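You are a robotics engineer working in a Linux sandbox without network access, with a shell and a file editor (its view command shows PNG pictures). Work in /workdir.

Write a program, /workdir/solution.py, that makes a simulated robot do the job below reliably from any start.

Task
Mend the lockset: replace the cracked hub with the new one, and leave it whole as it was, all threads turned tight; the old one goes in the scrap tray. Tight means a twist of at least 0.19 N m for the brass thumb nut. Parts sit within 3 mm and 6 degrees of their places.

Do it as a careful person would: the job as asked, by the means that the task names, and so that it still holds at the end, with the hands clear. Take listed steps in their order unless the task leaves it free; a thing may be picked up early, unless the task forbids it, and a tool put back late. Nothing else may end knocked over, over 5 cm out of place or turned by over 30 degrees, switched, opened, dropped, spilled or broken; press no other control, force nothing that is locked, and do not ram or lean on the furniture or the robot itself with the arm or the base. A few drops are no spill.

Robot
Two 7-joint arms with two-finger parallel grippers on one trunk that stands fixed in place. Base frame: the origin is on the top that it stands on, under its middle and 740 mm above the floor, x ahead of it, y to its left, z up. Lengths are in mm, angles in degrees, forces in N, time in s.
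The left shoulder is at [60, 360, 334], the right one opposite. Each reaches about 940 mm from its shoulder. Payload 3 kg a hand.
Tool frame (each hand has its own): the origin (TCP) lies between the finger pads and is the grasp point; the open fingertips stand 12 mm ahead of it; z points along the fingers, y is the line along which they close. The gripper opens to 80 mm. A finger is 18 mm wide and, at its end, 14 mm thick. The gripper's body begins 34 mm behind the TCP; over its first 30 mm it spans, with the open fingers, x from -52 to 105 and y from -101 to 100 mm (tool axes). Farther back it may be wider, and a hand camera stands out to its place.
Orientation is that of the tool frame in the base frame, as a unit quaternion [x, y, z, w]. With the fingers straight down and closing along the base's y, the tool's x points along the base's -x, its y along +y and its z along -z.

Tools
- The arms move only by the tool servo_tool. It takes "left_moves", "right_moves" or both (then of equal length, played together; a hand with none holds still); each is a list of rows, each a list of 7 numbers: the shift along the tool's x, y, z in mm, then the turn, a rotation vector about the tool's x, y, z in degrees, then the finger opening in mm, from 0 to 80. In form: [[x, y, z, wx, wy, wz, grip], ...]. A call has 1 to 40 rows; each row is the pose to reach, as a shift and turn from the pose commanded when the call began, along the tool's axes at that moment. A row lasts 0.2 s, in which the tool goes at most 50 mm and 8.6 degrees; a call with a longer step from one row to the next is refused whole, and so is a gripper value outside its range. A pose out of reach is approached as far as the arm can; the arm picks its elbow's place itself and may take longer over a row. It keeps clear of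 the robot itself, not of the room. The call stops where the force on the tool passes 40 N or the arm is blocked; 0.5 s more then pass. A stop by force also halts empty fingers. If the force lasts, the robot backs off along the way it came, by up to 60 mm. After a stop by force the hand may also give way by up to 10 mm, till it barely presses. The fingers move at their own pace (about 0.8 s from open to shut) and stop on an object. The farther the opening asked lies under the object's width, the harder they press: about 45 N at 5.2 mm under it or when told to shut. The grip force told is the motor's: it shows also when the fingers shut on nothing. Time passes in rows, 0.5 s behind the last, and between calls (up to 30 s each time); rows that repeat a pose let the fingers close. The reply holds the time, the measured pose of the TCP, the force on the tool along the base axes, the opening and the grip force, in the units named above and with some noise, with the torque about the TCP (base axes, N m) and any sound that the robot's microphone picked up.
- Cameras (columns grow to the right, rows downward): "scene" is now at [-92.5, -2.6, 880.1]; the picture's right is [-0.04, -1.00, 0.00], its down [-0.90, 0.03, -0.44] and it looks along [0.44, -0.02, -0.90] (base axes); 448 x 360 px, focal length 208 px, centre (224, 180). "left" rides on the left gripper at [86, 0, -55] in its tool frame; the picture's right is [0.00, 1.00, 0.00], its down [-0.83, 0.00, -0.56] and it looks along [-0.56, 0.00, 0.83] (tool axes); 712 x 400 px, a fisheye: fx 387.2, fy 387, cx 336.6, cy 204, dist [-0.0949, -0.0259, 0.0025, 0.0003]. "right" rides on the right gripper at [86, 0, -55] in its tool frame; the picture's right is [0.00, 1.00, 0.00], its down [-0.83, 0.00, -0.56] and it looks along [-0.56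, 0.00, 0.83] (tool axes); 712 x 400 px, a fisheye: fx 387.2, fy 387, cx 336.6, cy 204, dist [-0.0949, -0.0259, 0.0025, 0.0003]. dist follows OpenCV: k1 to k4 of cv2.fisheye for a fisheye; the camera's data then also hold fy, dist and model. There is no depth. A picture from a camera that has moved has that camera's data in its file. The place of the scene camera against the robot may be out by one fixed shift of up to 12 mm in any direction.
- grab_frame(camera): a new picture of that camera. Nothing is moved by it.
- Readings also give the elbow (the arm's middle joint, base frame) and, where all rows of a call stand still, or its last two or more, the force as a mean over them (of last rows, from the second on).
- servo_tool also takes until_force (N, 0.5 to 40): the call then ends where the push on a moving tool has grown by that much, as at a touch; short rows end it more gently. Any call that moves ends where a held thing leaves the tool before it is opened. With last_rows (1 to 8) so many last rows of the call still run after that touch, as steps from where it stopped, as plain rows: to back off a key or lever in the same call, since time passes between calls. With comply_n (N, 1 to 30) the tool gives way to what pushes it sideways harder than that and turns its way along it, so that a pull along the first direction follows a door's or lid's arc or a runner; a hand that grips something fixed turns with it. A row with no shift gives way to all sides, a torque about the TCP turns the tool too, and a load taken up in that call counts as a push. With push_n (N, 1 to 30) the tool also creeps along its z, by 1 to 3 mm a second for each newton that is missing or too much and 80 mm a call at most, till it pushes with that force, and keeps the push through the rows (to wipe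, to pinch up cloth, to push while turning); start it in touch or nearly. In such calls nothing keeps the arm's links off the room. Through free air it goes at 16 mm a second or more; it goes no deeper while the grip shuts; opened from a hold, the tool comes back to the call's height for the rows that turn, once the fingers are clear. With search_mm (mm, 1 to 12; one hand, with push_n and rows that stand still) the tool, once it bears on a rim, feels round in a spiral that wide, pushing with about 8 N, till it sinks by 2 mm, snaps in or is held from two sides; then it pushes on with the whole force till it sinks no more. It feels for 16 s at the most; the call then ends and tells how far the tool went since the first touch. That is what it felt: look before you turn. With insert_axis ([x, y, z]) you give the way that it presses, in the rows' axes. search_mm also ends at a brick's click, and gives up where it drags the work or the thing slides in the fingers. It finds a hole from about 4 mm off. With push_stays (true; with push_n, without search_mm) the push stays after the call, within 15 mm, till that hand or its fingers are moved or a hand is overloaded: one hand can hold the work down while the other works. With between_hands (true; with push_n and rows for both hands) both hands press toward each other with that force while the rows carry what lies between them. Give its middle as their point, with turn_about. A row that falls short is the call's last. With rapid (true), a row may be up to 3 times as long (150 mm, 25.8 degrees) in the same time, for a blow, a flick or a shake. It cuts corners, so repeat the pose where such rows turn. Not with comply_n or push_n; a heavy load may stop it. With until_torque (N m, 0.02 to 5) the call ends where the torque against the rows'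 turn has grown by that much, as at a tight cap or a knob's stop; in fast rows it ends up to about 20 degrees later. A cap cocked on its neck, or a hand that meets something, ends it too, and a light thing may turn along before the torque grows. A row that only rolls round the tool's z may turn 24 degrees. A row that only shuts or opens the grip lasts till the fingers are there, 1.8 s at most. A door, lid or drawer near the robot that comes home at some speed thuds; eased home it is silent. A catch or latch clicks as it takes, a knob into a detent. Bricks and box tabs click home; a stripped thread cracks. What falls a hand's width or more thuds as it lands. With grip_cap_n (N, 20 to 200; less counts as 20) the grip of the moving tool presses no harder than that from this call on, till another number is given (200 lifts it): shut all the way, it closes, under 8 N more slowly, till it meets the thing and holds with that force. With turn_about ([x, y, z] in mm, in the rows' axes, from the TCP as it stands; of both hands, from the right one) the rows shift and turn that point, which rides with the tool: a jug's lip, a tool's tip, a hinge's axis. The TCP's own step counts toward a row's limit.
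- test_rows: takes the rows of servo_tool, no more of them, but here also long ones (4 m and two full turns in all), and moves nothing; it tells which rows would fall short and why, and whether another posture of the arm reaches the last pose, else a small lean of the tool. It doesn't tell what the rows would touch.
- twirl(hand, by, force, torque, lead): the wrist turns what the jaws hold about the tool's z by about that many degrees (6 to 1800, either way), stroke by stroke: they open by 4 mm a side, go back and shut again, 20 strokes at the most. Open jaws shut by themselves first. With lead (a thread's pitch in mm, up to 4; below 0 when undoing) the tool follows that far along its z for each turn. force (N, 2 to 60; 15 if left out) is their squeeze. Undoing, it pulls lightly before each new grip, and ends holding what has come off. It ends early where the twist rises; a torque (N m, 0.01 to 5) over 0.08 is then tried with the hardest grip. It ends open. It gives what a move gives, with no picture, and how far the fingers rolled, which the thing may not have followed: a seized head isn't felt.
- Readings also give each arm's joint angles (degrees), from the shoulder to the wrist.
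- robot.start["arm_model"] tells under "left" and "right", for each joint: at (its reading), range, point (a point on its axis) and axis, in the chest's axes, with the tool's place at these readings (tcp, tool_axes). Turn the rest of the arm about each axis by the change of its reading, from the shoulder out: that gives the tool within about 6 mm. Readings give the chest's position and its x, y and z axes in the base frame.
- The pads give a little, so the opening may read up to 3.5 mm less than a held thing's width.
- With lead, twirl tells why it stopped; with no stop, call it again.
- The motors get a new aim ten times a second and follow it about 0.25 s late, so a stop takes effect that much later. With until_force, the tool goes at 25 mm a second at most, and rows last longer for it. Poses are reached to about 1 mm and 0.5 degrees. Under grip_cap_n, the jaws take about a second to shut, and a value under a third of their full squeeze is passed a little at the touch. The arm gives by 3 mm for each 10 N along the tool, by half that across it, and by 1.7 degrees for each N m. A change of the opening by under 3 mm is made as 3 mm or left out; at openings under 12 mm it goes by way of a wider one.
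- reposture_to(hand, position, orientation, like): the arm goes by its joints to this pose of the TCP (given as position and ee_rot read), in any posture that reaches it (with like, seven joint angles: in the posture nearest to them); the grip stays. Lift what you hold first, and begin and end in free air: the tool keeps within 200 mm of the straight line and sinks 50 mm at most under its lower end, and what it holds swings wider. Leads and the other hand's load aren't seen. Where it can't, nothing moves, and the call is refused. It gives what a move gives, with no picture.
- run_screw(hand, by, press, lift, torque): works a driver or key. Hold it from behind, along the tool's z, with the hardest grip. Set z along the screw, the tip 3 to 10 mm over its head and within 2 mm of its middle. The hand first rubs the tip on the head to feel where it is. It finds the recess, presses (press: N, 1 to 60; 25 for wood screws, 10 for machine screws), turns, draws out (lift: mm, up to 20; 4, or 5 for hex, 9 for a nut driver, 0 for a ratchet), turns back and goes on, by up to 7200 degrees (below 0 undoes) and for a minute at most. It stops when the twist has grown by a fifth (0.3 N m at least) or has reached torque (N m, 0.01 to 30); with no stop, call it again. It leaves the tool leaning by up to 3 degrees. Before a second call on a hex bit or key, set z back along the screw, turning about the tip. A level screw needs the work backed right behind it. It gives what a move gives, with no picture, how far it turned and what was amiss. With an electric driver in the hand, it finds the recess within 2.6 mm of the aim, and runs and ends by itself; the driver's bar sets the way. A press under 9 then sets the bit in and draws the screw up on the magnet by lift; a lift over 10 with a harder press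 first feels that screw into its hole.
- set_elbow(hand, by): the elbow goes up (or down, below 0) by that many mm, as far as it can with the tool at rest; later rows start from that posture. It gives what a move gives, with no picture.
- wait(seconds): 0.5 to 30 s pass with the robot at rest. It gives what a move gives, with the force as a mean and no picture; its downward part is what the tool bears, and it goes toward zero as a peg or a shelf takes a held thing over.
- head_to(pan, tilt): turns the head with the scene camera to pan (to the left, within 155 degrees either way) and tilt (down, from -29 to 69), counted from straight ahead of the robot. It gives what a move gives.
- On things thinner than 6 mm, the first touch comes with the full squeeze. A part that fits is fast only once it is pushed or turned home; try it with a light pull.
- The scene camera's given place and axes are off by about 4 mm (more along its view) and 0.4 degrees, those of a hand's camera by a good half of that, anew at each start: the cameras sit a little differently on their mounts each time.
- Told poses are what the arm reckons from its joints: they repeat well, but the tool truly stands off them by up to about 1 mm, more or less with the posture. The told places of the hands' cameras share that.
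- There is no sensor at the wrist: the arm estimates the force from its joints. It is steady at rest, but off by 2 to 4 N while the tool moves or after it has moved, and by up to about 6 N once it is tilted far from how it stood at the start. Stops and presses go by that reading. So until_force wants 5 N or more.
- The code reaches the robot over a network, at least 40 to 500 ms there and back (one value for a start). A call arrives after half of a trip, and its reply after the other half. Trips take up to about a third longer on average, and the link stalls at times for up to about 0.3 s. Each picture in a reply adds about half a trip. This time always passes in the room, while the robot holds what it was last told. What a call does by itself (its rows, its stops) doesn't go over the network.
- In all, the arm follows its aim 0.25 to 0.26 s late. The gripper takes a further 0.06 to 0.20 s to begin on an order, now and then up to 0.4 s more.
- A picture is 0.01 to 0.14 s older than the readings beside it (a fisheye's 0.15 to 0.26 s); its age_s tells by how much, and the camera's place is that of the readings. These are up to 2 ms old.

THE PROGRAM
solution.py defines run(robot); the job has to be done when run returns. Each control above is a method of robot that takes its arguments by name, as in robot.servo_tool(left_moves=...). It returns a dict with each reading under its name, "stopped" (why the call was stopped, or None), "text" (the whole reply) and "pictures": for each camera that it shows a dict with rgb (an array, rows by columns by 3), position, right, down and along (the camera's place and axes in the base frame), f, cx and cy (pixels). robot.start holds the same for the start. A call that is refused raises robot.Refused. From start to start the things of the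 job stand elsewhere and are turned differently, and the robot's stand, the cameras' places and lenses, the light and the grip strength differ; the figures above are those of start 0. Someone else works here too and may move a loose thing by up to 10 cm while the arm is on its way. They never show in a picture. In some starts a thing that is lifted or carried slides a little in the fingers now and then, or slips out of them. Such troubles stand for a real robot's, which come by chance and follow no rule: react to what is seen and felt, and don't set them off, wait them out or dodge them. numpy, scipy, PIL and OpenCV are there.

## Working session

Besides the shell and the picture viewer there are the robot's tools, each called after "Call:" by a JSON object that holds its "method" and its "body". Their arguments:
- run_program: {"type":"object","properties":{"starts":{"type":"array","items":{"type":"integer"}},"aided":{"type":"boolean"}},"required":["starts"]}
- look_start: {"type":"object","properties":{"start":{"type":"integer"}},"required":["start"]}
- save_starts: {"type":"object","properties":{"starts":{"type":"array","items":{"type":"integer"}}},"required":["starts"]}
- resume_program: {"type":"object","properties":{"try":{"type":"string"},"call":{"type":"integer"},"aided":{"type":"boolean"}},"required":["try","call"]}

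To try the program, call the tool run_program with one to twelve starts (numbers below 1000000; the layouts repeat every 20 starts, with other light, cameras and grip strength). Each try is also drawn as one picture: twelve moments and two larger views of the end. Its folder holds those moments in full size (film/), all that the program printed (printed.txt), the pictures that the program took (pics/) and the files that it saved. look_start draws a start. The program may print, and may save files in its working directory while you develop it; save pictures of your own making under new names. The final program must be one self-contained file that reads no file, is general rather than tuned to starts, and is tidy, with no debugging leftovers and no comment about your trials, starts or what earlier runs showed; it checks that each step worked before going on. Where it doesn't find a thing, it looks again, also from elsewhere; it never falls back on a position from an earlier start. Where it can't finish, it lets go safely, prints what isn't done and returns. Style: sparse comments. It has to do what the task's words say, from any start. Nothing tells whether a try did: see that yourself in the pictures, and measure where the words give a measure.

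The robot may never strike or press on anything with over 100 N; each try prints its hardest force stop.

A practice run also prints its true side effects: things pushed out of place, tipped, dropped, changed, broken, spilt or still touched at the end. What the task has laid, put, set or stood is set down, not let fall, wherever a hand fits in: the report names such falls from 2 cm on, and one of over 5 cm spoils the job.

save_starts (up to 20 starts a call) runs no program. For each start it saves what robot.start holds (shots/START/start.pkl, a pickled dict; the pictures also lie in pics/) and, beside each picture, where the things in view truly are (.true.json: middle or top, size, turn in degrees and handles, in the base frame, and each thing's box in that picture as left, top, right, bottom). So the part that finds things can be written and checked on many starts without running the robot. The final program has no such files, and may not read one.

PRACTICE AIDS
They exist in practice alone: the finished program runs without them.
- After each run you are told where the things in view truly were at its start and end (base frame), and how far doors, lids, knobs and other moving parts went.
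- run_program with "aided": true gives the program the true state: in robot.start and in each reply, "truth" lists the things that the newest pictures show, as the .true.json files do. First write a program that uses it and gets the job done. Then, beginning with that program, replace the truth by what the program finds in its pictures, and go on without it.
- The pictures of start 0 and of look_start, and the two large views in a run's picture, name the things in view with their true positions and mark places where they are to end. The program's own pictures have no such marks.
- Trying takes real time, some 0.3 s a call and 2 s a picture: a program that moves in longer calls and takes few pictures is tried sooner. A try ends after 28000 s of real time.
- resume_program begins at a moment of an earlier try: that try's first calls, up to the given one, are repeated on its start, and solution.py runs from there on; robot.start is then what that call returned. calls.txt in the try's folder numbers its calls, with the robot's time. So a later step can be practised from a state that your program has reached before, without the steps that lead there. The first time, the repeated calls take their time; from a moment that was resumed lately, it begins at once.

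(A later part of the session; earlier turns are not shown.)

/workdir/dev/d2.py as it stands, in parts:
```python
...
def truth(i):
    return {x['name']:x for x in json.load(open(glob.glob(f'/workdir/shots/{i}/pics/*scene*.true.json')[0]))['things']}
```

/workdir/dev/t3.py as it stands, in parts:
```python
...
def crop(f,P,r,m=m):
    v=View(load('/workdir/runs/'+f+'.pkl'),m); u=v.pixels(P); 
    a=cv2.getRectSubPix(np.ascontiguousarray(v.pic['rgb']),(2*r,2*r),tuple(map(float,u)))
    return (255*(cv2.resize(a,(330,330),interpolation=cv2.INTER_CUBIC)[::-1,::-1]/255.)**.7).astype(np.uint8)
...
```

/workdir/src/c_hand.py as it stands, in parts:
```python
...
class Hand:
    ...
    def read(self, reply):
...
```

```bash
cd /workdir; cat src/d_job.py
```

```text
class Thing:
    """Something to be found. period is its symmetry in degrees (0: round), over the hand's pose for a close look."""

    def __init__(self, name, outline, period, over):
        self.name, self.outline, self.period, self.over = name, outline, period, over
        self.pose = None

    def fits(self, view, guess, span, swing):
        turns = np.arange(-swing, swing + 1, 5) if self.period else (0,)
        return matches(view, self.outline, guess, span, turns, (3, 3, 0, 3 if self.period else 0, 0, 0))


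class Part(Thing):
    """A part of the lock: its seat, how it is gripped, how deep it goes in, and the room it takes on the board."""

    def __init__(self, name, outline, period, seat, grip, width, gap, depth, room):
        super().__init__(name, outline, period, grip)
        self.seat, self.width, self.gap, self.depth, self.room = seat, width, gap, depth, room
        self.place, self.spot = 'lock', None


class Job:
    def __init__(self, robot):
        self.robot = robot
        self.left, self.right = Hand(robot, 'left', 0, 135), Hand(robot, 'right', 90, 85)
        self.lock = Thing('lock', whole_lock_outline, 360, pose(0, -15, 125, 90))
        self.stand = Thing('stand', stand_outline, 0, pose())
        self.tray = None
        self.knob = Part('knob', knob_outline, 0, pose(*SPINDLE, 23.5), pose(z=68.5), 53, 76, 30.5, None)
        self.rose = Part('rose', rose_outline, 0, pose(*SPINDLE, 43), pose(z=14, yaw=90), 45.2, 58, 11, (48, 30))
        self.nuts = [Part('nut', nut_outline, 0, pose(*stud, 43), pose(z=14.5, yaw=90), 23.9, 33, 7, (36, 24))
                     for stud in STUDS]
        self.cover = Part('cover', cover_outline, 360, pose(z=40), pose(0, 17, 17, 180), 17.8, 32, 15, (58, 83))
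        self.lever = Part('lever', lever_outline, 360, pose(*PIVOT, 26), pose(0, -13, 15, 90), 13.3, 22, 12.5, (30, 64))
        self.old_hub, self.new_hub = (Part(name, hub_outline, 180, pose(*SPINDLE, 16), pose(z=36, yaw=90), 18.5, 32, 9,
                                           (45, 45)) for name in ('cracked hub', 'new hub'))
        self.parts = [self.cover, self.lever, self.rose, *self.nuts, self.old_hub, self.new_hub, self.knob]

    def steps(self):
        return [('find the lock', self.find_lock),
                ('take the knob off', self.strip, self.knob),
                ('find the new hub and the tray', self.survey),
                *((f'take the {part.name} off', self.strip, part) for part in (self.rose, *self.nuts, self.cover, self.lever)),
                ('scrap the cracked hub', self.scrap),
                *((f'fit the {part.name}', self.fit, part) for part in (self.new_hub, self.lever, self.cover)),
                *(step for nut in self.nuts for step in (('put a nut on', self.fit, nut), ('tighten it', self.tighten, nut))),
                ('fit the rose', self.fit, self.rose),
                ('fit the knob', self.fit, self.knob)]

    def hand_for(self, part):
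        return self.left if part is self.knob else self.right

    # Looking

    def find_lock(self):
        hand = self.left
        self.right.park()
        scene = View(self.robot.grab_frame(camera='scene')['pictures']['scene'])
        guesses = candidates(scene, whole_lock_outline, pose(400), 400, np.arange(0, 360, 10), 4.0, 1)
        for guess in guesses + [pose(350, y) for y in (100, 300, -100)]:
            hand.travel(pose(guess[0], guess[1], 300), rest=2)
            found, share = matches(hand.look(), whole_lock_outline, guess, 130, np.arange(0, 360, 5), (5, 5, 5, 3, 0, 0))[0]
            note('lock', guess, found, share)
            if share > 0.45:
                self.lock.pose = upright(found, 0)
                return self.calibrate(hand, 150)
        raise Failed('the lock is not to be seen')

    def calibrate(self, hand, height):
        """Work out how the hand's camera really sits, from several views of the closed lock."""
        views, marks = [], []
        corners = slab(50, 75, 43, 43, np.zeros(3), 2)
        for ahead, aside, up, turn in ((0, 0, 70, 0), (0, -55, 0, 0), (0, 55, 0, 0), (-10, 0, 0, 60), (-10, 0, 0, -90)):
            facing = pose(*self.lock.pose[:2], height + up, hand.home + hand.sense * turn)
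            hand.travel(compose(facing, pose(ahead, aside)), rest=2)
            view = hand.look()
            found, share = matches(view, closed_lock_outline, self.lock.pose, 25, (-4, 0, 4), (5, 5, 5, 3, 0.5, 0.5))[0]
            note('calib', found, share)
            if share > 0.35:
                views.append(view)
                marks.append(view.pixels(placed(corners, found)[:, :3]))
        if len(views) < 4:
            raise Failed(f'the {hand.side} camera does not show the lock clearly')

        def model(p, view):
            view.remount(p[6:])
            return seen_from(closed_lock_outline, p[:6], view.eye)

        def misfit(p):
            for view in views:
                view.remount(p[6:])
            points = placed(corners, p[:6])[:, :3]
            return np.r_[np.ravel([view.pixels(points) - uv for view, uv in zip(views, marks)]), 10 * p[[2, 4, 5]]]

        rough = least_squares(misfit, np.r_[self.lock.pose, hand.mount], loss='soft_l1').x
        rough[2] = 0
        fitted, share = solve(views, model, rough, (3, 3, 0, 1, 0.1, 0.1, 3, 3, 3, 0.5, 0.5, 0.5))
        note('mount', rough, fitted, share)
        if share < 0.45:
            raise Failed(f'the views of the {hand.side} camera do not agree')
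        self.lock.pose, hand.mount = upright(fitted), fitted[6:]
        for part in self.parts:
            if part.place == 'lock':
                part.pose = compose(self.lock.pose, part.seat)

    def overview(self, hand, point, turn=0):
        facing = pose(point[0], point[1], 240, hand.home + hand.sense * turn)
        hand.travel(compose(facing, pose(-70)), rest=2)
        return hand.look()

    def lookouts(self, hand, guess):
        """Where to look for something, and from which side: where it was first, then all over the board."""
        board = [compose(self.lock.pose, pose(0, y)) for y in (-170, 130, -280)]
        board = [point for point in board if 330 < apart(point, hand.shoulder) < 640]
        return [(guess, 0), (guess, -50)] + [(point, 0) for point in board]

    def search(self, hand, thing, wrong=()):
        known = [part.pose for part in self.parts if part is not thing and part.place == 'board'] + list(wrong)
        for point, turn in self.lookouts(hand, thing.pose):
            view = self.overview(hand, point, turn)
            for found, share in thing.fits(view, pose(*point[:2], *thing.pose[2:4]), 170, thing.period / 2):
                note('search', thing.name, found, share)
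                x, y = compose(inverse(self.lock.pose), found)[:2]
                elsewhere = thing is not self.lock and (abs(x) > 180 or abs(y) > 410 or any(apart(found, p) < 12 for p in known))
                if share > 0.5 and not elsewhere:
                    thing.pose = found
                    return
        raise Lost(f'the {thing.name} is not to be seen')

    def over(self, hand, thing):
        """The hand's pose for gripping a thing, or for a close look at it."""
        goal = compose(thing.pose, thing.over)
        period = {self.new_hub: 90, self.old_hub: 180, self.cover: 180, self.lever: 180}.get(thing, 360)
        best = self.lock.pose[3] + (65 if thing is self.new_hub else thing.over[3])
        return pose(*goal[:3], best + wrap(goal[3] - best, period))

    def locate(self, hand, thing):
        """Measure a thing from close above it; where it isn't there, search for it."""
        wrong = []
        for _ in range(6):
            hand.travel(self.over(hand, thing), rest=2)
            before = thing.pose
            found, share = thing.fits(hand.look(), before, 12, 10)[0]
            note('locate', thing.name, found, found - before, share)
            if share < 0.45:
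                self.search(hand, thing, wrong)
                wrong.append(thing.pose)
                continue
            thing.pose = found
            if apart(found, before) < 5 and abs(found[3] - before[3]) < 6:
                return
        raise Failed(f'the {thing.name} is not where it seemed to be')

    def locate_tray(self, hand):
        for point, turn in self.lookouts(hand, self.tray):
            found = find_tray(self.overview(hand, point, turn), point, 260)
            note('tray', found)
            if found is not None:
                self.tray = found
                return
        raise Failed('the scrap tray is not to be seen')

    def survey(self):
        hand, hub = self.right, self.new_hub
        self.left.park()
        hub.place = 'board'
        self.calibrate(hand, 125)
        hub.pose = compose(self.lock.pose, pose(0, -170, BOARD_TOP))
        self.search(hand, hub)
        self.tray = compose(self.lock.pose, pose(0, -250))
        self.locate_tray(hand)
        for part in (self.cover, self.lever, self.rose, *self.nuts):
            part.spot = self.free_spot(part)

    def free_spot(self, part, blocked=()):
        """The nearest place on the board with room for the part and the fingers round it."""
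        taken = [(self.lock.pose, (66, 92)), (self.tray, (72, 72)), (self.stand.pose, (60, 60))]
        taken += [(p, part.room) for p in blocked]
        taken += [(other.pose if other.place == 'board' else other.spot, other.room) for other in self.parts
                  if other is not part and (other.place == 'board' or other.spot is not None)]
        taken = [(compose(inverse(self.lock.pose), p), np.add(room, part.room)) for p, room in taken]
        grid = [(x, y) for x in range(-136, 121, 4) for y in range(-320, 321, 8)]
        for x, y in sorted(grid, key=lambda p: np.hypot(*p)):
            if all(abs(x - p[0]) >= room[0] or abs(y - p[1]) >= room[1] for p, room in taken):
                spot = compose(self.lock.pose, pose(x, y, BOARD_TOP))
                if 330 < apart(spot, self.right.shoulder) < 740 and apart(spot, self.left.shoulder) > 210:
                    return spot
        raise Failed(f'there is no room for the {part.name} on the board')

    def check_hold(self, hand):
        """Measure how the part lies in the fingers, and tell whether it has stayed as it was gripped."""
        part, view = hand.load, hand.look()
        outline = held_knob_outline if part is self.knob else part.outline

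        def model(slip, view):
            return seen_from(outline, compose(compose(hand.pose, slip), hand.hold), view.eye)

        slip, share = solve([view], model, np.zeros(6), (1, 0.5, 0, 1.5 if part.period else 0, 0, 0))
        note('hold', part.name, slip, share, *solve([view], model, np.zeros(6), (2, 1, 2, 1.5, 1, 2), (9, 6, 4, 3, 2, 2)))
        if share < 0.35 or abs(slip[0]) > 1.6:
            return False
        hand.hold = compose(slip, hand.hold)
        return True

    # Handling

    def close_on(self, hand, part):
        hand.opening = part.gap
        self.locate(hand, part)
        goal = self.over(hand, part)
        if hand.pose[2] > goal[2] + 24:
            hand.move(goal + pose(z=20))
        hand.move(goal + pose(z=17))
        if hand.glide(goal[2], 10) and hand.pose[2] > goal[2] + 2:
            raise Failed(f'the fingers met something beside the {part.name}')
        hand.grip(0)
        if not hand.holds(part):
            raise Failed(f'the fingers missed the {part.name}')

    def pick(self, hand, part):
        self.close_on(hand, part)
        point = compose(inverse(hand.pose), compose(part.pose, part.over))
        point[1] = 0
        if part in (self.cover, self.lever):
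            point[3] -= wrap(point[3], 180)
        hand.hold = compose(point, inverse(part.over))
        if part in self.nuts and part.place == 'lock':
            self.unscrew(hand, part)
            hand.hold = inverse(part.over)
        stuck_in = part.place in ('lock', 'stand')
        hand.load, part.place = part, 'hand'
        if stuck_in and hand.glide(hand.pose[2] + part.depth + 3, 20):
            raise Failed(f'the {part.name} does not come free')

    def release(self, hand, place):
        part, hand.load = hand.load, None
        part.pose, part.place = upright(compose(hand.pose, hand.hold)), place
        hand.grip(part.gap)

    def lower_onto(self, hand, spot):
        """Lower the load until it touches, and tell whether that was at the spot's height."""
        goal = upright(compose(spot, inverse(hand.hold)))
        hand.travel(goal)
        touched = hand.glide(goal[2] - 7, 9)
        note('touch', hand.pose - goal)
        return touched and hand.pose[2] < goal[2] + 9

    def put_aside(self, hand):
        part, blocked = hand.load, []
        if part is self.knob:
            spot = pose(*self.stand.pose[:2], 16, self.lock.pose[3])
            if not self.lower_onto(hand, spot):
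                raise Failed('the knob does not go into its stand')
            self.release(hand, 'stand')
            part.pose[2] = spot[2]
            return
        if part.spot is None:
            part.spot = self.free_spot(part)
        while not self.lower_onto(hand, part.spot):
            blocked.append(part.spot)
            part.spot = self.free_spot(part, blocked)
        self.release(hand, 'board')
        part.pose[2] = BOARD_TOP

    def unscrew(self, hand, nut):
        turned = 0
        while turned < 5.5 * 360:
            stroke = hand.room(1)
            hand.roll(stroke, 0, PITCH)
            turned += stroke
            hand.roll(-hand.room(-1), nut.gap)
        for _ in range(3):
            hand.twirl(by=-900, lead=-PITCH)
            if hand.holds(nut):
                hand.opening = 0
                return
        raise Failed('a nut does not come off its stud')

    def insert(self, hand, seat):
        """Lower the load into its seat, feeling for the way in where it catches."""
        part = hand.load
        goal = upright(compose(seat, inverse(hand.hold)))
        hand.settle(goal + pose(z=part.depth))
        hand.glide(goal[2] - 6, 11)
        for options in ({}, {'search_mm': 2.5}, {'search_mm': 4}):
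            note('insert', part.name, hand.pose - goal)
            if hand.pose[2] < goal[2] + 1.5:
                return True
            hand.play([np.zeros(6)] * 6, push_n=12, **options)
        note('insert', part.name, hand.pose - goal)
        return hand.pose[2] < goal[2] + 1.5

    def seat_for(self, hand, part):
        """Where the part has to go, measured on what it goes onto."""
        if part in (self.new_hub, self.lever, self.cover):
            self.lock.outline = open_lock_outline
            self.locate(hand, self.lock)
            return compose(self.lock.pose, part.seat)
        seat = compose(self.lock.pose, part.seat)
        if part in self.nuts:
            peg, z = Thing('stud', stud_outline, 0, pose(yaw=hand.home)), 43
        else:
            peg, z = Thing('hub', hub_top, 90, pose(yaw=hand.home)), 16
        for turn in (0, 45, -45):
            hand.travel(seat + pose(yaw=hand.home + turn), rest=2)
            found, share = peg.fits(hand.look(), upright(seat, z), 4, 5)[0]
            note('peg', peg.name, found, found - seat, share)
            if share > 0.55:
                return upright(found, seat[2] + (5 if part in self.nuts else 0))
        self.lock.outline = covered_lock_outline
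        self.locate(hand, self.lock)
        raise Failed(f'the {peg.name} is not to be seen')

    def confirm(self, hand, part, seat):
        hand.travel(self.over(hand, part), rest=2)
        found, share = part.fits(hand.look(), seat, 5, 5)[0]
        note('confirm', part.name, found, found - seat, share)
        if share < 0.4 or apart(found, seat) > 2.2 or abs(found[3] - seat[3]) > 4:
            raise Failed(f'the {part.name} does not sit as it should')
        part.pose = found

    # The steps

    def strip(self, part):
        hand = self.hand_for(part)
        if part is self.knob and self.stand.pose is None:
            self.stand.pose = compose(self.lock.pose, pose(100, 300, BOARD_TOP))
            self.locate(hand, self.stand)
        if part.place not in ('board', 'stand'):
            self.pick(hand, part)
            self.put_aside(hand)

    def scrap(self):
        hand, hub = self.right, self.old_hub
        self.pick(hand, hub)
        self.locate_tray(hand)
        hand.travel(pose(*self.tray[:2], 0, hand.home))
        if not self.lower_onto(hand, pose(*self.tray[:3], compose(hand.pose, hand.hold)[3])):
            raise Failed('the cracked hub does not reach the floor of the tray')
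        self.release(hand, 'tray')
        hub.spot = None

    def fit(self, part):
        hand = self.hand_for(part)
        if part.place == 'lock':
            self.strip(part)
        if part is self.knob:
            self.right.park()
        seat = self.seat_for(hand, part)
        self.pick(hand, part)
        if part is self.new_hub:
            seat[3] += 180 * (abs(wrap(compose(seat, inverse(hand.hold))[3] - 135)) > 90)
        # The hub goes in turned a little, so that its arm clears the latch.
        askew = pose(yaw=-5 if part is self.new_hub else 0)
        hand.travel(upright(compose(upright(seat + askew, CLEAR + 7), inverse(hand.hold))), rest=2)
        if not self.check_hold(hand):
            raise Failed(f'the {part.name} has slid in the fingers')
        if not self.insert(hand, seat + askew):
            raise Failed(f'the {part.name} does not go in')
        if askew[3]:
            hand.roll(-askew[3], 0)
        self.release(hand, 'lock')
        part.pose = seat
        self.confirm(hand, part, seat)

    def tighten(self, nut):
        hand = self.right
        self.close_on(hand, nut)
        seat = compose(self.lock.pose, nut.seat)
        for _ in range(14):
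            lead = PITCH if hand.pose[2] > seat[2] + nut.over[2] else 0
            if hand.roll(-hand.room(-1), 0, lead, until_torque=0.2):
                nut.pose[2] = seat[2]
                hand.grip(nut.gap)
                if 'torque' in (hand.twirl(by=90, torque=0.28, lead=PITCH) or ''):
                    break
                hand.roll(min(60, hand.room(1)), nut.gap)
                if hand.roll(-60, 0, pace=4, until_torque=0.26):
                    break
            hand.roll(hand.room(1), nut.gap)
        else:
            raise Failed('a nut does not come tight')
        hand.grip(nut.gap)
        self.confirm(hand, nut, nut.pose)

    def recover(self):
        """Get the hands empty and clear of the work."""
        for hand in (self.left, self.right):
            if hand.load:
                self.put_aside(hand)
            elif hand.opening == 0:
                hand.grip(min(hand.width + 10, 80))
            if hand.pose[2] < hand.clear - 3:
                hand.travel(upright(hand.pose))

    def carry_out(self, step, *parts):
        for tries_left in range(4, -1, -1):
            try:
                self.recover()
                return step(*parts)
            except Failed as trouble:
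                if not tries_left or isinstance(trouble, Lost):
                    raise
                print(f'Trying again: {trouble}.')

    def withdraw(self):
        for action in (self.recover, self.left.park, self.right.park):
            try:
                action()
            except (Failed, self.robot.Refused) as trouble:
                print(f'While withdrawing: {trouble}.')


def run(robot):
    job = Job(robot)
    steps = job.steps()
    try:
        while steps:
            job.carry_out(*steps[0][1:])
            steps.pop(0)
        print('The lock is mended.')
    except (Failed, robot.Refused) as trouble:
        print(f'Stopped: {trouble}. Not done: {", ".join(step[0] for step in steps)}.')
    job.withdraw()
```

View /workdir/start0/pics/000_scene.png

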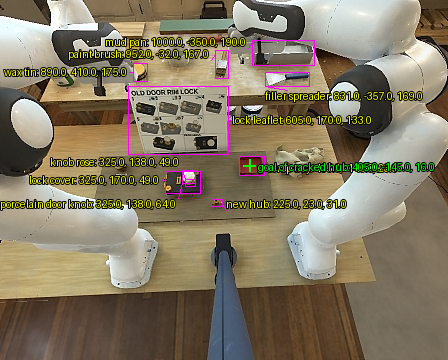

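```bash
cd /workdir; ls runs; cat dev/d2.py dev/w1.py dev/w2.py; cat src/x_lean.py; cat src_v1/c_hand.py | sed -n 1,120p
```

```text
002_start0
003_start0
004_start0
005_start0
006_start0
007_start0
008_start0
009_start0
010_start0
010_start1
011_start2
011_start3
011_start4
011_start5
011_start6
011_start7
011_start8
011_start9
012_start4
013_start0
014_start0
import sys, pickle, json, glob, time
from PIL import Image
exec(open('/workdir/src/a_vision.py').read()); exec(open('/workdir/src/b_parts.py').read())
np.set_printoptions(precision=2, suppress=True, linewidth=200)
R='/workdir/runs/'
def load(f):
    if f.endswith('.pkl'): return list(pickle.load(open(f, 'rb'))['pictures'].values())[0]
    p = json.load(open(f[:-4] + '.json')); p['rgb'] = np.array(Image.open(f).convert('RGB')); return p
def overlay(v, shape, size=(400,330), pad=12, gam=0.7):
    uv = v.pixels(shape[:, :3]); uv = uv[v.sees(uv)]
    if not len(uv): return np.zeros((size[1], size[0], 3), np.uint8)
    lo = np.maximum(uv.min(0) - pad, 0).astype(int); hi = np.minimum(uv.max(0) + pad, v.image.shape[1::-1]).astype(int)
    im = (255 * (np.asarray(v.picture['rgb'])[lo[1]:hi[1], lo[0]:hi[0]] / 255.) ** gam).astype(np.uint8)
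    zoom = min(size[0] / im.shape[1], size[1] / im.shape[0])
    im = cv2.resize(im, None, fx=zoom, fy=zoom, interpolation=cv2.INTER_CUBIC)
    for p in ((uv - lo + .5) * zoom - .5): cv2.circle(im, tuple(np.round(p * 4).astype(int)), 4, (0, 255, 0), -1, cv2.LINE_AA, 2)
    if 'dist' in v.picture: im = np.ascontiguousarray(im[::-1, ::-1])
    o = np.zeros((size[1], size[0], 3), np.uint8); im = im[:size[1], :size[0]]; o[:im.shape[0], :im.shape[1]] = im
    return o
def sheet(ims, cols, f='/workdir/v/a.png'):
    ims = list(ims); ims += [np.zeros_like(ims[0])] * (-len(ims) % cols)
    Image.fromarray(np.vstack([np.hstack(ims[k:k + cols]) for k in range(0, len(ims), cols)])).save(f)
def truth(i):
    return {x['name']:x for x in json.load(open(glob.glob(f'/workdir/shots/{i}/pics/*scene*.true.json')[0]))['things']}
exec(open('/workdir/dev/d2.py').read())
import re
def mounts(run):
    ls=[l for l in open(R+run+'/printed.txt') if '* mount' in l]
    return [np.array(re.findall(r'\[(.*?)\]',l)[1].split(),float)[6:] for l in ls]
def rest(solid, lean):
    p=np.r_[0,0,0,0,lean]; pts=carried(solid.points,p); mid=carried(solid.middle,p)
    return p-pose(mid[0],mid[1],pts[:,2].min())
if __name__=='__main__':
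    ims=[]
    for run,fs,m,solid,lean,g in (('010_start1',['033_left','036_left','038_left'],0,KNOB,(67,0),(537,223)),('011_start2',['285_right','287_right'],1,NUT,(90,0),(361,234))):
        views=[View(load(R+run+'/pics/'+f+'.png'),mounts(run)[m]) for f in fs]
        r=rest(solid,lean); out=lambda eye: seen_from(solid.outline,r,eye)
        t=time.time()
        fits=[refine(views,out,c,(5,5,5,8,5,5),FAR) for c in candidates(views[0],out,pose(*g,12),40,np.arange(0,360,10),2.0,3)]
        fits=[refine(views,out,f[0],(5,5,5,8,5,5)) for f in fits]
        print(time.time()-t,fits)
        p=max(fits,key=lambda f:f[1])[0]; print(compose(p,r))
        ims+=[overlay(v,seen_from(out,p,v.eye)) for v in views]
    sheet(ims,3)
exec(open('/workdir/dev/w1.py').read().split("if __name__")[0])
src=open('/workdir/src/a_vision.py').read()
run='011_start2'
views=[View(load(R+run+'/pics/'+f+'.png'),mounts(run)[1]) for f in ['285_right','287_right']]
r=rest(NUT,(90,0)); out=lambda eye: seen_from(NUT.outline,r,eye)
part=src[src.index('def edge_field'):src.index('def matches')]
part=part.replace("    best = scores.max(0)","        score /= len(shape)\n    best = scores.max(0)").replace("scores[:, i, j].argmax()])","scores[:, i, j].argmax()]) + np.r_[0,0,0,0,0,best[i,j]*0.01]")
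for chroma in (0,2):
  exec(part.replace("    gx, gy =",f"    image += {chroma} * (image - image.mean(2, keepdims=True))\n    gx, gy ="))
  for v,cell,span in ((0,2.0,40),(0,1.25,40),(0,0.8,40),(1,2.0,150),(1,1.4,150),(1,1.0,150)):
    t=time.time();cs=candidates(views[v],out,pose(361,234,12),span,np.arange(0,360,10),cell,12)
    print(chroma,v,cell,round(time.time()-t,1),[('*' if apart(c,(360,233.5))<3 else '')+str(int(c[5]*1e4)) for c in cs])

def run(robot):
    job = Job(robot); h = job.right
    like = robot.start['right_joint angles']
    def rows(goals):
        out = []
        for g in goals:
            w = compose(inverse(h.pose), g)
            out.append([float(v) for v in np.r_[w[:3] * FLIP, Rotation.from_matrix(axes_of(w)).as_rotvec(degrees=True) * FLIP, 30]])
        return out
    h.move(pose(400, 0, 150, 90))
    t = time.time()
    for p in ((400, 0, 30), (330, 250, 30)):
        for lean in (45, 60, -30):
            line = ''
            for yaw in range(-30, 300, 30):
                g = pose_of(np.array(p, float), axes_of(pose(yaw=yaw)) @ spin(0, lean, 0))
                hi = g + pose(z=120); step = hi - h.pose; step[3] = yaw - 90
                r = robot.test_rows(right_moves=rows([h.pose + step * k / 4 for k in range(1, 5)] + [g]))
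                line += '.' if 'short' not in r['text'] or 'No row' in r['text'] else 'x'
                if lean == 60 and p[1] == 0 and yaw in (0, 90, 270): print({k: v for k, v in r.items() if k != 'pictures'})
            print(p, lean, line)
    print(time.time() - t)
    h.move(pose_of(np.array([400., 0, 150]), axes_of(pose(yaw=90)) @ spin(0, -45, 0)))
    h.park()
    r = robot.wait(seconds=0.5); print(r['right_joint angles'], r['time_s'])
    r = robot.reposture_to(hand='right', position=r['right_position'], orientation=r['right_ee_rot'], like=like)
    print(r['right_joint angles'], r['time_s'], r['stopped'], like)
CLEAR = 68.0  # what is carried keeps its foot this high, above everything in the lock
PITCH = 0.8
FLIP = np.array([-1.0, 1.0, -1.0])  # between the tool's axes and a pose's, whose z points up


class Hand:
    def __init__(self, robot, side, home, clear):
        model = robot.start['arm_model'][side]
        self.robot, self.side, self.home, self.clear = robot, side, home, clear
        self.shoulder, self.limits = model['point'][0][:2], model['range'][6]
        self.sense = -np.sign(np.dot(model['axis'][6], model['tool_axes'][2]))
        self.mount, self.opening = np.zeros(6), 80.0
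        self.load = self.hold = None
        self.read(robot.start)

    def read(self, reply):
        axes = Rotation.from_quat(reply[self.side + '_ee_rot']).as_matrix() * FLIP
        self.pose = pose_of(reply[self.side + '_position'], axes)
        self.wrist = reply[self.side + '_joint angles'][6]
        self.width = reply[self.side + '_gripper_width']
        if self.load and self.width < self.load.width - 4:
            part, self.load = self.load, None
            part.pose, part.place = upright(compose(self.pose, self.hold), BOARD_TOP), 'fallen'
            raise Failed(f'the {part.name} slipped out of the fingers')
        return reply['stopped']

    def play(self, rows, **options):
        rows = [[float(v) for v in (*row, self.opening)] for row in rows]
        return self.read(self.robot.servo_tool(**{self.side + '_moves': rows}, **options))

    def look(self):
        return View(self.robot.grab_frame(camera=self.side)['pictures'][self.side], self.mount)

    def grip(self, opening):
        self.opening = opening
        self.play([np.zeros(6)])

    def holds(self, part):
        return abs(self.width - part.width) < 2.5

    def reaches(self, point):
        return 290 < apart(point, self.shoulder) < 740

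    def turn_to(self, goal):
        """The turn to the goal's yaw that the wrist has room for."""
        swing = wrap(bearing(*self.shoulder, goal) - bearing(*self.shoulder, self.pose))
        turns = wrap(goal[3] - self.pose[3]) + np.array([0, -360, 360])
        wrist = self.wrist + self.sense * (turns - swing)
        return turns[np.argmin(np.abs(wrist - np.mean(self.limits)))]

    def move(self, goal, rest=0):
        """Go straight to a pose. Rows count from the measured pose, so a repeat corrects what is left."""
        step = goal - self.pose
        step[3] = self.turn_to(goal)
        if abs(step[3]) > 170:
            self.move(self.pose + step / 2)
            return self.move(goal, rest)
        n = int(max(np.linalg.norm(step[:3]) / (25 if self.load else 45), np.linalg.norm(step[3:]) / 8)) + 1
        ways = [compose(inverse(self.pose), self.pose + step * min(k / n, 1)) for k in range(1, n + rest + 1)]
        stopped = self.play([np.r_[way[:3] * FLIP, Rotation.from_matrix(axes_of(way)).as_rotvec(degrees=True) * FLIP]
                             for way in ways])
        if stopped or np.linalg.norm(self.pose[:3] - goal[:3]) > 6 or abs(wrap(self.pose[3] - goal[3])) > 3:
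            raise Failed(f'the {self.side} hand fell short of its goal')

    def glide(self, z, force):
        """Go slowly up or down to a height, and tell whether a touch ended it."""
        way = axes_of(self.pose)[2] * FLIP * (z - self.pose[2])
        n = min(int(np.linalg.norm(way) / 5) + 1, 40)
        return bool(self.play([np.r_[way * k / n, 0, 0, 0] for k in range(1, n + 1)], until_force=force))

    def floor(self):
        return max(self.clear, CLEAR - self.hold[2]) if self.load else self.clear

    def travel(self, goal, rest=0):
        """Go to a pose, or as near above it as clears the work."""
        floor = self.floor()
        if self.pose[2] < floor - 3:
            rise = axes_of(self.pose)[2] * FLIP * (floor - self.pose[2])
            n = int(np.linalg.norm(rise) / 25) + 1
            self.play([np.r_[rise * k / n, 0, 0, 0] for k in range(1, n + 1)])
        self.move(np.r_[goal[:2], max(goal[2], floor), goal[3:]], rest)

    def settle(self, goal):
        """Come down to just above a pose, lined up with it as closely as the arm allows."""
        if self.pose[2] > goal[2] + 12:
            self.move(goal + pose(z=7))
        for above in (5, 4, 3):
            self.move(goal + pose(z=above))
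            if apart(self.pose, goal) < 0.3:
                break

    def room(self, direction):
        """How far the hand can still turn anticlockwise (1) or clockwise (-1)."""
        return abs(self.limits[int(direction * self.sense > 0)] - self.wrist) - 14

    def roll(self, by, opening, lead=0.0, pace=23.5, **options):
        n = int(abs(by) / pace) + 1
        first = int(opening == self.opening)
        self.opening = opening
        return self.play([np.array([0, 0, -lead / 360, 0, 0, -1]) * by * k / n for k in range(first, n + 1)], **options)

    def twirl(self, **options):
        return self.read(self.robot.twirl(hand=self.side, force=30, **options))

    def park(self):
        self.travel(pose(self.shoulder[0] + 420, self.shoulder[1] * 1.4, 335, self.home / 3))
```

```bash
cd /workdir; ls runs/011_start5 runs/011_start5/pics | head -30; grep -n -A42 "STEP 14" runs/011_start5/printed.txt | cut -c1-260 | head -60
```

```text
runs/011_start5:
calls.txt
film
film.png
pics
printed.txt
solution.py
state0.pkl
state1.pkl
state10.pkl
state11.pkl
state12.pkl
state13.pkl
state14.pkl
state15.pkl
state16.pkl
state17.pkl
state2.pkl
state3.pkl
state4.pkl
state5.pkl
state6.pkl
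state7.pkl
state8.pkl
state9.pkl

runs/011_start5/pics:
000_left.json
000_left.png
000_right.json
335:=== STEP 14 fit ['nut'] after call 267
336-[268] 502s r servo 6  [289.6 132.9  85.6  89.8   0.2  -0. ] j7 -4 F [0.5, -1.2, -0.5] w 32.7 0.1  
337-[269] PIC right hub [325, 39, 35] -90 0; cover [325, 71, 49] -90 0; rose [326, 199, 18] -90 0; knob [426, 370, 57] -90 0; nut [429, -19, 19] -63 0; nut [361, 9, 50] -95 0; tray [342, -146, 23] 46 0
338-  * peg stud [291.04 133.73  43.    -0.05   0.     0.  ] [1.6  1.11 0.   0.   0.   0.  ] 0.94
339-[270] 504s r servo 7  [429.3 -19.   85.3  90.2  -0.1  -0.1] j7 -28 F [0.7, -0.3, -0.6] w 32.7 0.1  
340-[271] PIC right hub [325, 39, 35] -90 0; cover [325, 71, 49] -90 0; rose [326, 199, 18] -90 0; knob [426, 370, 57] -90 0; nut [429, -19, 19] -63 0; nut [361, 9, 50] -95 0; hub [343, -147, 35] -90 0; tray [342, -146, 23] 46 0
341-  * locate nut [429.49 -17.79  12.     0.16   0.     0.  ] [0.63 0.58 0.   0.   0.   0.  ] 1.0
342-[272] 505s r servo 1  [429.3 -16.9  45.8  90.2   0.2   0.2] j7 -24 F [0.1, -0.2, -0.9] w 32.7 0.0  
343-[273] 506s r servo 1  [429.3 -18.7  43.3  90.2  -0.2   0.1] j7 -24 F [-0.2, -1.0, -1.2] w 32.7 0.0  
344-[274] 508s r servo 4 {'until_force': 10} [429.4 -18.1  27.2  90.2  -0.2   0.1] j7 -22 F [1.4, 0.1, 0.1] w 32.7 0.1  
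345-[275] 509s r servo 1  [429.3 -18.1  27.1  90.2  -0.2   0.1] j7 -22 F [1.5, -0.1, -0.2] w 24.0 37.8  
346-[276] 510s r servo 3  [428.7 -18.3  85.   90.   -0.2  -0. ] j7 -28 F [0.2, -0.7, -1.5] w 24.0 38.0  
347-[277] 513s r servo 11  [291.1 133.2  90.3  90.    0.3  -0. ] j7 -5 F [1.2, 0.0, -0.6] w 24.0 37.9  
348-[278] PIC right hub [325, 39, 35] -90 0; cover [325, 71, 49] -90 0; rose [326, 199, 18] -90 0; knob [426, 370, 57] -90 0; nut [291, 133, 82] -63 1; nut [361, 9, 50] -95 0; tray [342, -146, 23] 46 0
349-  * hold nut [ 0.86 -0.45  0.    0.    0.    0.  ] 0.96 [ 1.   -0.45 -0.12 -0.01 -0.23 -0.36] 0.96
350-[279] 514s r servo 1  [290.6 132.6  77.   90.   -0.2  -0.1] j7 -4 F [0.2, -0.2, -0.4] w 24.0 38.1  
351-[280] 515s r servo 1  [290.9 132.4  75.6  90.   -0.2  -0.1] j7 -4 F [0.2, -0.3, -0.4] w 24.0 37.9  
352-[281] 516s r servo 1  [290.5 132.6  73.7  90.    0.3  -0. ] j7 -4 F [0.9, 0.1, -0.4] w 24.0 38.2  
353-[282] 517s r servo 4 {'until_force': 11} [290.6 132.6  68.2  90.    0.3  -0. ] j7 -3 F [0.9, -0.1, 0.2] w 24.0 37.6 stopped in row 3 (right hand): the force on the tool changed by as much as was asked;  
354-  * insert nut [ 0.01  0.04  5.1   0.05  0.32 -0.  ]
355-[283] 519s r servo 6 {'push_n': 12} [290.1 132.4  62.4  90.    0.2  -0. ] j7 -3 F [-3.0, -7.3, 12.0] w 24.0 37.7  
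356-  * insert nut [-0.49 -0.16 -0.7   0.05  0.16 -0.  ]
357-[284] 521s r servo 1  [290.1 132.3  62.4  90.    0.3  -0. ] j7 -3 F [-0.3, -0.3, 0.0] w 33.0 0.3  
358-[285] 522s r servo 1  [291.  132.9  80.9  90.    0.2   0.1] j7 -4 F [0.2, 0.2, -1.4] w 33.0 0.0  
359-[286] 523s r servo 3  [290.7 134.1  84.9  90.    0.3  -0. ] j7 -5 F [0.4, 0.0, -1.7] w 33.0 0.1  
360-[287] PIC right hub [325, 39, 35] -90 0; cover [325, 72, 49] -91 0; rose [326, 199, 18] -90 0; knob [426, 370, 57] -90 0; nut [290, 132, 55] -64 0; nut [361, 9, 50] -95 0; tray [342, -146, 23] 46 0
361-  * confirm nut [290.71 132.72  48.    -0.05   0.     0.  ] [-0.33 -1.01  0.    0.    0.    0.  ] 0.98
362-=== STEP 15 tighten ['nut'] after call 287
363-[288] 524s r servo 3  [290.8 132.4  84.9  90.   -0.2  -0. ] j7 -5 F [0.2, 0.1, -1.3] w 33.0 0.1  
364-[289] PIC right hub [325, 39, 35] -90 0; cover [325, 72, 49] -91 0; rose [326, 199, 18] -90 0; knob [426, 370, 57] -90 0; nut [290, 132, 55] -64 0; nut [361, 9, 50] -95 0; tray [342, -146, 23] 46 0
365-  * locate nut [290.73 132.58  48.    -0.05   0.     0.  ] [ 0.02 -0.14  0.    0.    0.    0.  ] 0.98
366-[290] 525s r servo 1  [290.7 132.9  79.9  90.   -0.2  -0. ] j7 -4 F [0.3, -0.9, -0.8] w 33.0 0.0  
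367-[291] 527s r servo 4 {'until_force': 10} [290.9 132.8  62.5  89.6  -0.2   0. ] j7 -3 F [1.1, -0.5, -1.3] w 33.0 0.1  
368-[292] 528s r servo 1  [290.  132.7  62.3  89.5  -0.2   0. ] j7 -2 F [-0.7, -1.0, -0.8] w 24.0 37.9  
369-[293] 530s r servo 5 {'until_torque': 0.2} [290.6 131.9  61.8 -18.2  -0.1   0.2] j7 90 F [1.0, -4.9, 1.4] w 24.0 38.4  
370-[294] 533s r servo 14  [290.7 132.5  62.6 -92.6  -0.   -0.2] j7 -164 F [0.6, -1.5, -0.6] w 33.0 0.0  
371-[295] 538s r servo 13 {'until_torque': 0.2} [289.9 132.2  61.8  -1.7   0.1   0.2] j7 76 F [-2.1, -2.1, 0.2] w 23.6 37.7  
372-[296] 542s r servo 13  [290.7 132.4  61.9 -89.5  -0.1  -0.1] j7 -166 F [1.3, -0.5, -0.4] w 33.5 0.0  
373-[297] 547s r servo 13 {'until_torque': 0.2} [290.2 132.2  61.1  -1.1  -0.1   0.2] j7 76 F [0.0, -0.4, -0.1] w 23.6 38.1  
374-[298] 550s r servo 13  [290.6 132.5  61.1 -89.8  -0.2  -0. ] j7 -166 F [0.2, -1.3, -0.2] w 33.5 0.0  
375-[299] 554s r servo 13 {'until_torque': 0.2} [289.9 132.1  60.3  -1.3  -0.1   0.2] j7 76 F [-1.9, -2.2, -0.6] w 23.6 38.3  
376-[300] 557s r servo 13  [290.8 132.5  59.9 -88.9  -0.    0.2] j7 -167 F [1.1, -0.1, -0.6] w 33.5 0.0  
377-[301] 559s r servo 13 {'until_torque': 0.2} [ 290.3  132.4   60.  -125.6   -0.3    0.3] j7 -132 F [1.9, -0.6, -0.6] w 23.6 38.3 stopped in row 4 (right hand): the torque grew by the amount asked;  
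```

```bash
cd /workdir; python - <<'E'
exec(open('dev/d2.py').read())
for i in range(0,20,1):
    t=truth(i)
    if i==0:
        for k,v in t.items(): print(k,{a:b for a,b in v.items() if a not in('name','box')})
E
```

```text
new hub {'centre': [225.0, 23.0, 31.0], 'size': [19.0, 48.0, 38.0], 'yaw': -175.0, 'tilt': 0, 'foot_top_z': [12.0, 50.0]}
lock cover {'centre': [325.0, 170.0, 49.0], 'size': [150.0, 100.0, 17.0], 'yaw': -90.0, 'tilt': 0, 'foot_top_z': [40.0, 57.0]}
knob rose {'centre': [325.0, 138.0, 49.0], 'size': [46.0, 46.0, 12.0], 'yaw': -90.0, 'tilt': 0, 'foot_top_z': [43.0, 56.0]}
porcelain door knob {'centre': [325.0, 138.0, 64.0], 'size': [54.0, 54.0, 82.0], 'yaw': -90.0, 'tilt': 0, 'foot_top_z': [24.0, 105.0]}
brass thumb nut {'centre': [361.0, 109.0, 50.0], 'size': [25.0, 25.0, 14.0], 'yaw': -90.0, 'tilt': 0, 'foot_top_z': [43.0, 57.0]}
scrap tray {'centre': [405.0, -145.0, 23.0], 'size': [110.0, 90.0, 22.0], 'yaw': -90.0, 'tilt': 0, 'foot_top_z': [12.0, 34.0]}
lock leaflet {'centre': [605.0, 170.0, 133.0], 'size': [420.0, 193.0, 265.0], 'yaw': -90.0, 'tilt': 0, 'foot_top_z': [0.0, 265.0]}
wax tin {'centre': [890.0, 410.0, 175.0], 'size': [100.0, 100.0, 30.0], 'yaw': 90.0, 'tilt': 0, 'foot_top_z': [160.0, 190.0]}
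filler spreader {'centre': [831.0, -357.0, 169.0], 'size': [215.0, 100.0, 18.0], 'yaw': 95.0, 'tilt': 0, 'foot_top_z': [160.0, 178.0]}
paint brush {'centre': [952.0, -32.0, 167.0], 'size': [215.0, 50.0, 14.0], 'yaw': 170.0, 'tilt': 0, 'foot_top_z': [160.0, 174.0]}
wax pad {'centre': [880.0, 570.0, 175.0], 'corners': [[847.0, 602.0, 178.0], [860.0, 528.0, 179.0], [913.0, 538.0, 179.0], [900.0, 612.0, 179.0]], 'top_z': 190.0}
mud pan {'centre': [1000.0, -350.0, 190.0], 'size': [300.0, 120.0, 60.0], 'yaw': 90.0, 'tilt': 0, 'foot_top_z': [160.0, 220.0]}
```

```bash
cd /workdir; grep -h -B1 " twirl" runs/011_start[579]/printed.txt | cut -c1-330 | head -40; grep -l twirl runs/00*/printed.txt; grep -h -B1 "twirl" runs/00[3-7]*/printed.txt | cut -c1-300 | head -30
```

```text
[79] 152s r servo 13  [361.8   9.6  63.2 -11.4   0.6   0.3] j7 74 F [0.3, -0.6, -0.5] w 33.5 0.1  
[80] 163s r twirl  {'force': 30, 'by': -900, 'lead': -0.8} [361.4   8.8  67.6 -71.2   0.2   0.1] j7 -194 F [0.9, -0.5, -0.3] w 23.6 30.1 it has come off its thread and is still held 
--
[110] 243s r servo 13  [289.4 132.4  61.9  -0.6   0.2  -0.1] j7 77 F [1.3, -1.5, 0.6] w 32.9 0.0  
[111] 254s r twirl  {'force': 30, 'by': -900, 'lead': -0.8} [289.3 131.4  67.3 -60.    0.   -0. ] j7 -194 F [1.1, -0.6, -1.3] w 24.2 26.3 it has come off its thread and is still held 
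--
[262] 484s r servo 1  [361.9   9.3  58.   72.8   0.3  -0.2] j7 0 F [0.8, -0.5, -0.8] w 33.5 0.0  
[263] 496s r twirl  {'force': 30, 'by': 90, 'torque': 0.28, 'lead': 0.8} [361.5   9.6  57.8  70.6   0.3  -0.1] j7 1 F [0.3, -0.5, -0.6] w 37.7 0.0 the twist at the wrist rose to the torque asked for 
--
[302] 560s r servo 1  [ 290.3  132.4   60.  -125.6   -0.3    0.3] j7 -132 F [1.6, -1.0, -1.0] w 33.5 0.0  
[303] 567s r twirl  {'force': 30, 'by': 90, 'torque': 0.28, 'lead': 0.8} [290.4 132.3  59.7 144.5   0.    0.5] j7 -53 F [0.7, -0.2, -1.0] w 37.7 0.0  
--
[317] 588s r servo 1  [291.9 134.1  57.3  55.   -0.1   0.4] j7 25 F [0.6, -0.8, 0.0] w 32.8 0.2  
[318] 596s r twirl  {'force': 30, 'by': 90, 'torque': 0.28, 'lead': 0.8} [292.5 130.9  57.8 -35.3  -0.1   0.1] j7 102 F [0.8, 0.4, -0.8] w 37.8 0.0  
--
[329] 632s r servo 1  [ 290.8  131.3   56.6 -174.2   -0.     0.3] j7 -91 F [0.4, -0.6, -1.0] w 32.7 0.0  
[330] 644s r twirl  {'force': 30, 'by': 90, 'torque': 0.28, 'lead': 0.8} [291.  131.1  56.4 176.    0.    0.5] j7 -82 F [0.9, -0.5, -0.2] w 37.8 0.1 the twist at the wrist rose to the torque asked for 
--
[342] 658s r servo 1  [290.3 131.7  57.7  82.5   0.1  -0.1] j7 0 F [0.5, -0.6, 0.2] w 33.5 0.1  
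[343] 670s r twirl  {'force': 30, 'by': 90, 'torque': 0.28, 'lead': 0.8} [290.3 132.1  57.5  77.7   0.2  -0. ] j7 4 F [0.7, -0.7, -0.3] w 37.7 0.0 the twist at the wrist rose to the torque asked for 
--
[79] 181s r servo 13  [411.1 109.9  62.7 -17.2   0.1  -0.2] j7 76 F [-1.9, -1.2, -0.3] w 33.5 0.1  
[80] 192s r twirl  {'force': 30, 'by': -900, 'lead': -0.8} [411.6 109.3  67.4 -76.9  -0.1  -0.1] j7 -194 F [-2.3, -0.2, -2.4] w 23.6 28.6 it has come off its thread and is still held 
--
[110] 279s r servo 13  [339.3 231.1  62.   -9.2   0.   -0. ] j7 80 F [-0.1, -1.1, -0.8] w 32.7 0.1  
[111] 290s r twirl  {'force': 30, 'by': -900, 'lead': -0.8} [338.9 230.5  67.2 -69.1   0.   -0.2] j7 -194 F [-0.8, -1.8, -2.2] w 23.6 28.8 it has come off its thread and is still held 
--
[261] 576s r servo 1  [412.1 109.9  57.5  82.1   0.   -0. ] j7 -14 F [-0.8, 0.0, -2.2] w 33.5 0.1  
[262] 589s r twirl  {'force': 30, 'by': 90, 'torque': 0.28, 'lead': 0.8} [412.1 109.8  57.1  73.7   0.    0.2] j7 -7 F [-1.5, -0.6, -1.3] w 37.7 0.1 the twist at the wrist rose to the torque asked for 
--
[309] 702s r servo 1  [341.1 231.3  57.8 111.6   0.3   0.2] j7 -29 F [-0.2, -1.0, -1.7] w 33.5 0.1  
[310] 715s r twirl  {'force': 30, 'by': 90, 'torque': 0.28, 'lead': 0.8} [340.2 231.3  57.2 107.2   0.3   0. ] j7 -25 F [-2.4, -0.5, -1.5] w 37.7 0.1 the twist at the wrist rose to the torque asked for 
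--
[79] 153s r servo 13  [411.3 159.5  62.8 -23.    0.2   0.1] j7 73 F [3.2, 0.9, -0.5] w 33.1 0.0  
[80] 164s r twirl  {'force': 30, 'by': -900, 'lead': -0.8} [411.2 159.7  68.1 -82.3   0.2  -0.1] j7 -192 F [0.8, -0.8, -2.1] w 24.2 26.8 it has come off its thread and is still held 
--
[110] 243s r servo 13  [339.  282.2  62.1 -14.3   0.1   0.2] j7 80 F [2.1, 0.7, -1.4] w 33.5 0.0  
[111] 253s r twirl  {'force': 30, 'by': -900, 'lead': -0.8} [338.7 281.3  67.  -73.9   0.2   0. ] j7 -194 F [1.4, 2.4, -0.2] w 23.9 26.8 it has come off its thread and is still held 
--
[251] 435s r servo 1  [410.9 160.2  62.2 175.9  -0.4  -0.2] j7 -97 F [0.8, -0.1, -0.1] w 33.5 0.1  
```

```bash
cd /workdir; grep -n -i "twirl" runs/00*/calls.txt | cut -c1-220 | head -20; grep -h -i -A3 "twirl" runs/00[2-9]*/printed.txt | cut -c1-260 | head -40; sed -n 55,80p runs/011_start5/printed.txt | cut -c1-200
```

```text
runs/004_start0/calls.txt:77:77 159.2 s twirl
runs/004_start0/calls.txt:79:79 194.6 s twirl
runs/005_start0/calls.txt:69:69 180.8 s twirl
runs/005_start0/calls.txt:71:71 255.7 s twirl
runs/005_start0/calls.txt:73:73 287.3 s twirl
runs/006_start0/calls.txt:69:69 180.8 s twirl
runs/006_start0/calls.txt:71:71 255.7 s twirl
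runs/006_start0/calls.txt:73:73 287.3 s twirl
runs/006_start0/calls.txt:86:86 371.7 s twirl
runs/006_start0/calls.txt:88:88 446.0 s twirl
runs/006_start0/calls.txt:90:90 477.8 s twirl
runs/007_start0/calls.txt:69:69 180.8 s twirl
runs/007_start0/calls.txt:71:71 255.7 s twirl
runs/007_start0/calls.txt:73:73 287.3 s twirl
runs/007_start0/calls.txt:86:86 371.7 s twirl
runs/007_start0/calls.txt:88:88 446.0 s twirl
runs/007_start0/calls.txt:90:90 477.8 s twirl
runs/008_start0/calls.txt:80:80 172.6 s twirl
runs/009_start0/calls.txt:65:65 125.3 s twirl
runs/009_start0/calls.txt:67:67 138.8 s twirl
  * calib [328.48  69.73   0.45   0.24  -0.03   0.07] 0.93
[39] 65s r servo 21  [333.8  69.1 125.1 179.9   0.2  -0.1] j7 -107 F [0.5, -0.4, -0.2] w 80.0 0.1  
[40] PIC right hub [219, -61, 31] -142 0; cover [325, 70, 49] -90 0; rose [325, 38, 49] -90 0; knob [426, 370, 57] -90 0; nut [289, 131, 50] -90 0; nut [361, 9, 50] -90 0; hub [325, 38, 35] -90 0; tra
  * calib [323.56  72.85   0.48   0.2    0.26  -0.11] 0.9
  * mount [325.59  70.53   0.    -0.06   0.     0.02   2.3   -1.83  -1.03  -0.06   0.05  -0.27] [325.55  70.54   0.    -0.03  -0.01   0.08   2.28  -1.89  -1.04  -0.04   0.04  -0.24] 0.9
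[41] 69s r servo 14  [ 325.6 -169.9  239.5   90.     0.2    0.1] j7 -72 F [1.1, 0.0, -0.5] w 80.0 0.1  
[42] PIC right hub [219, -61, 31] -142 0; cover [325, 70, 49] -90 0; rose [325, 38, 49] -90 0; knob [426, 370, 57] -90 0; nut [289, 131, 50] -90 0; nut [361, 9, 50] -90 0; hub [325, 38, 35] -90 0; tra
  * search new hub [220.18 -61.31  12.   -50.98   0.     0.  ] 0.88
[43] 71s r servo 4  [ 325.7 -249.5  239.9   90.    -0.2    0.1] j7 -82 F [1.1, -0.8, 0.4] w 80.0 0.1  
[44] PIC right hub [219, -61, 31] -142 0; cover [325, 70, 49] -90 0; rose [325, 38, 49] -90 0; knob [426, 370, 57] -90 0; nut [289, 131, 50] -90 0; nut [361, 9, 50] -90 0; hub [325, 38, 35] -90 0; tra
  * tray [ 342.67 -145.71   16.      0.      0.      0.  ]
=== STEP 3 strip ['rose'] after call 44
[45] 74s r servo 10  [325.2  39.1  86.   89.8  -0.1  -0.1] j7 -11 F [0.6, -0.4, -0.9] w 58.0 0.0  
[46] PIC right hub [219, -61, 31] -142 0; cover [325, 70, 49] -90 0; rose [325, 38, 49] -90 0; knob [426, 370, 57] -90 0; nut [289, 131, 50] -90 0; nut [361, 9, 50] -90 0; hub [325, 38, 35] -90 0; tra
  * locate rose [325.62  38.4   43.    -0.03   0.     0.  ] [ 0.09 -0.13  0.    0.    0.    0.  ] 0.95
[47] 75s r servo 1  [325.8  37.7  76.7  89.9   0.2  -0. ] j7 -10 F [0.4, -0.3, 0.9] w 58.0 0.1  
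[48] 76s r servo 1  [325.8  38.6  74.4  89.9   0.3  -0. ] j7 -10 F [0.8, 0.1, 0.6] w 58.0 0.0  
[49] 77s r servo 4 {'until_force': 10} [326.3  38.6  56.4  90.1  -0.   -0. ] j7 -7 F [0.6, -0.6, 1.2] w 58.0 0.0  
[50] 79s r servo 1  [326.3  38.6  56.5  90.2  -0.2  -0. ] j7 -7 F [0.7, -0.6, 1.2] w 45.1 38.4  
[51] 80s r servo 3 {'until_force': 20} [326.5  38.5  70.3  90.2   0.   -0.2] j7 -9 F [-0.6, -1.0, -2.0] w 45.1 38.4  
[52] 81s r servo 1  [325.7  38.5  85.8  90.2  -0.   -0. ] j7 -12 F [0.6, 0.3, -1.7] w 45.1 38.0  
[53] 83s r servo 7  [326.3 198.9  84.1  90.2  -0.2  -0. ] j7 -4 F [0.7, -1.5, 0.3] w 45.1 37.9  
[54] 87s r servo 14 {'until_force': 9} [326.4 199.5  25.5  90.1  -0.   -0. ] j7 -1 F [1.8, -0.2, 1.0] w 45.1 37.8 stopped in row 14 (right hand): the force on the tool changed by as much as was asked;
  * touch [ 0.78  0.77 -0.   -0.08 -0.   -0.  ]
[55] 88s r servo 1  [326.3 199.5  25.4  90.2  -0.   -0. ] j7 -1 F [1.7, -0.2, 0.1] w 58.1 0.2  
=== STEP 4 strip ['nut'] after call 55
```

```bash
cd /workdir; grep -n "hold knob" -B1 runs/011_start[57]/printed.txt | cut -c1-200; ls runs/011_start5/pics | tail -8; python - <<'E'
from PIL import Image
import glob,re
ims=[]
for r in ('011_start5','011_start7'):
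    ls=open(f'/workdir/runs/{r}/printed.txt').read().split('\n')
    k=[i for i,l in enumerate(ls) if 'hold knob' in l][0]
    n=int(re.match(r'\[(\d+)\]',ls[k-1]).group(1))
    im=Image.open(f'/workdir/runs/{r}/pics/{n:03d}_left.png'); ims.append(im.crop((200,0,480,300)).resize((560,600),Image.BICUBIC))
o=Image.new('RGB',(1120,600)); [o.paste(im,(560*i,0)) for i,im in enumerate(ims)]; o.save('/workdir/v/a.png')
E
```

```text
runs/011_start5/printed.txt-470-[378] PIC left hub [327, 38, 35] -90 0; cover [326, 71, 48] -90 0; rose [327, 38, 49] -90 0; knob [328, 38, 115] -89 0; nut [290, 131, 50] -85 0; nut [362, 9, 50] -94 0
runs/011_start5/printed.txt:471:  * hold knob [ 1.07 -0.83  0.    0.    0.    0.  ] 0.75 [-0.01 -0.76  1.11 -0.04  0.09  0.94] 0.55
--
runs/011_start7/printed.txt-432-[347] PIC left hub [376, 139, 35] 90 0; cover [377, 171, 48] -90 0; rose [376, 140, 49] -91 0; knob [376, 139, 116] -90 0; nut [340, 232, 50] -58 0; nut [412, 110, 50] 
runs/011_start7/printed.txt:433:  * hold knob [ 0.31 -0.26  0.    0.    0.    0.  ] 0.79 [-0.37 -0.22  0.88  0.1  -0.02 -0.  ] 0.83
417_left.json
417_left.png
419_left.json
419_left.png
428_left.json
428_left.png
437_left.json
437_left.pngTraceback (most recent call last):
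  File "<stdin>", line 8, in <module>
    fp = builtins.open(filename, "rb")
FileNotFoundError: [Errno 2] No such file or directory: '/workdir/runs/011_start5/pics/378_left.png'
```

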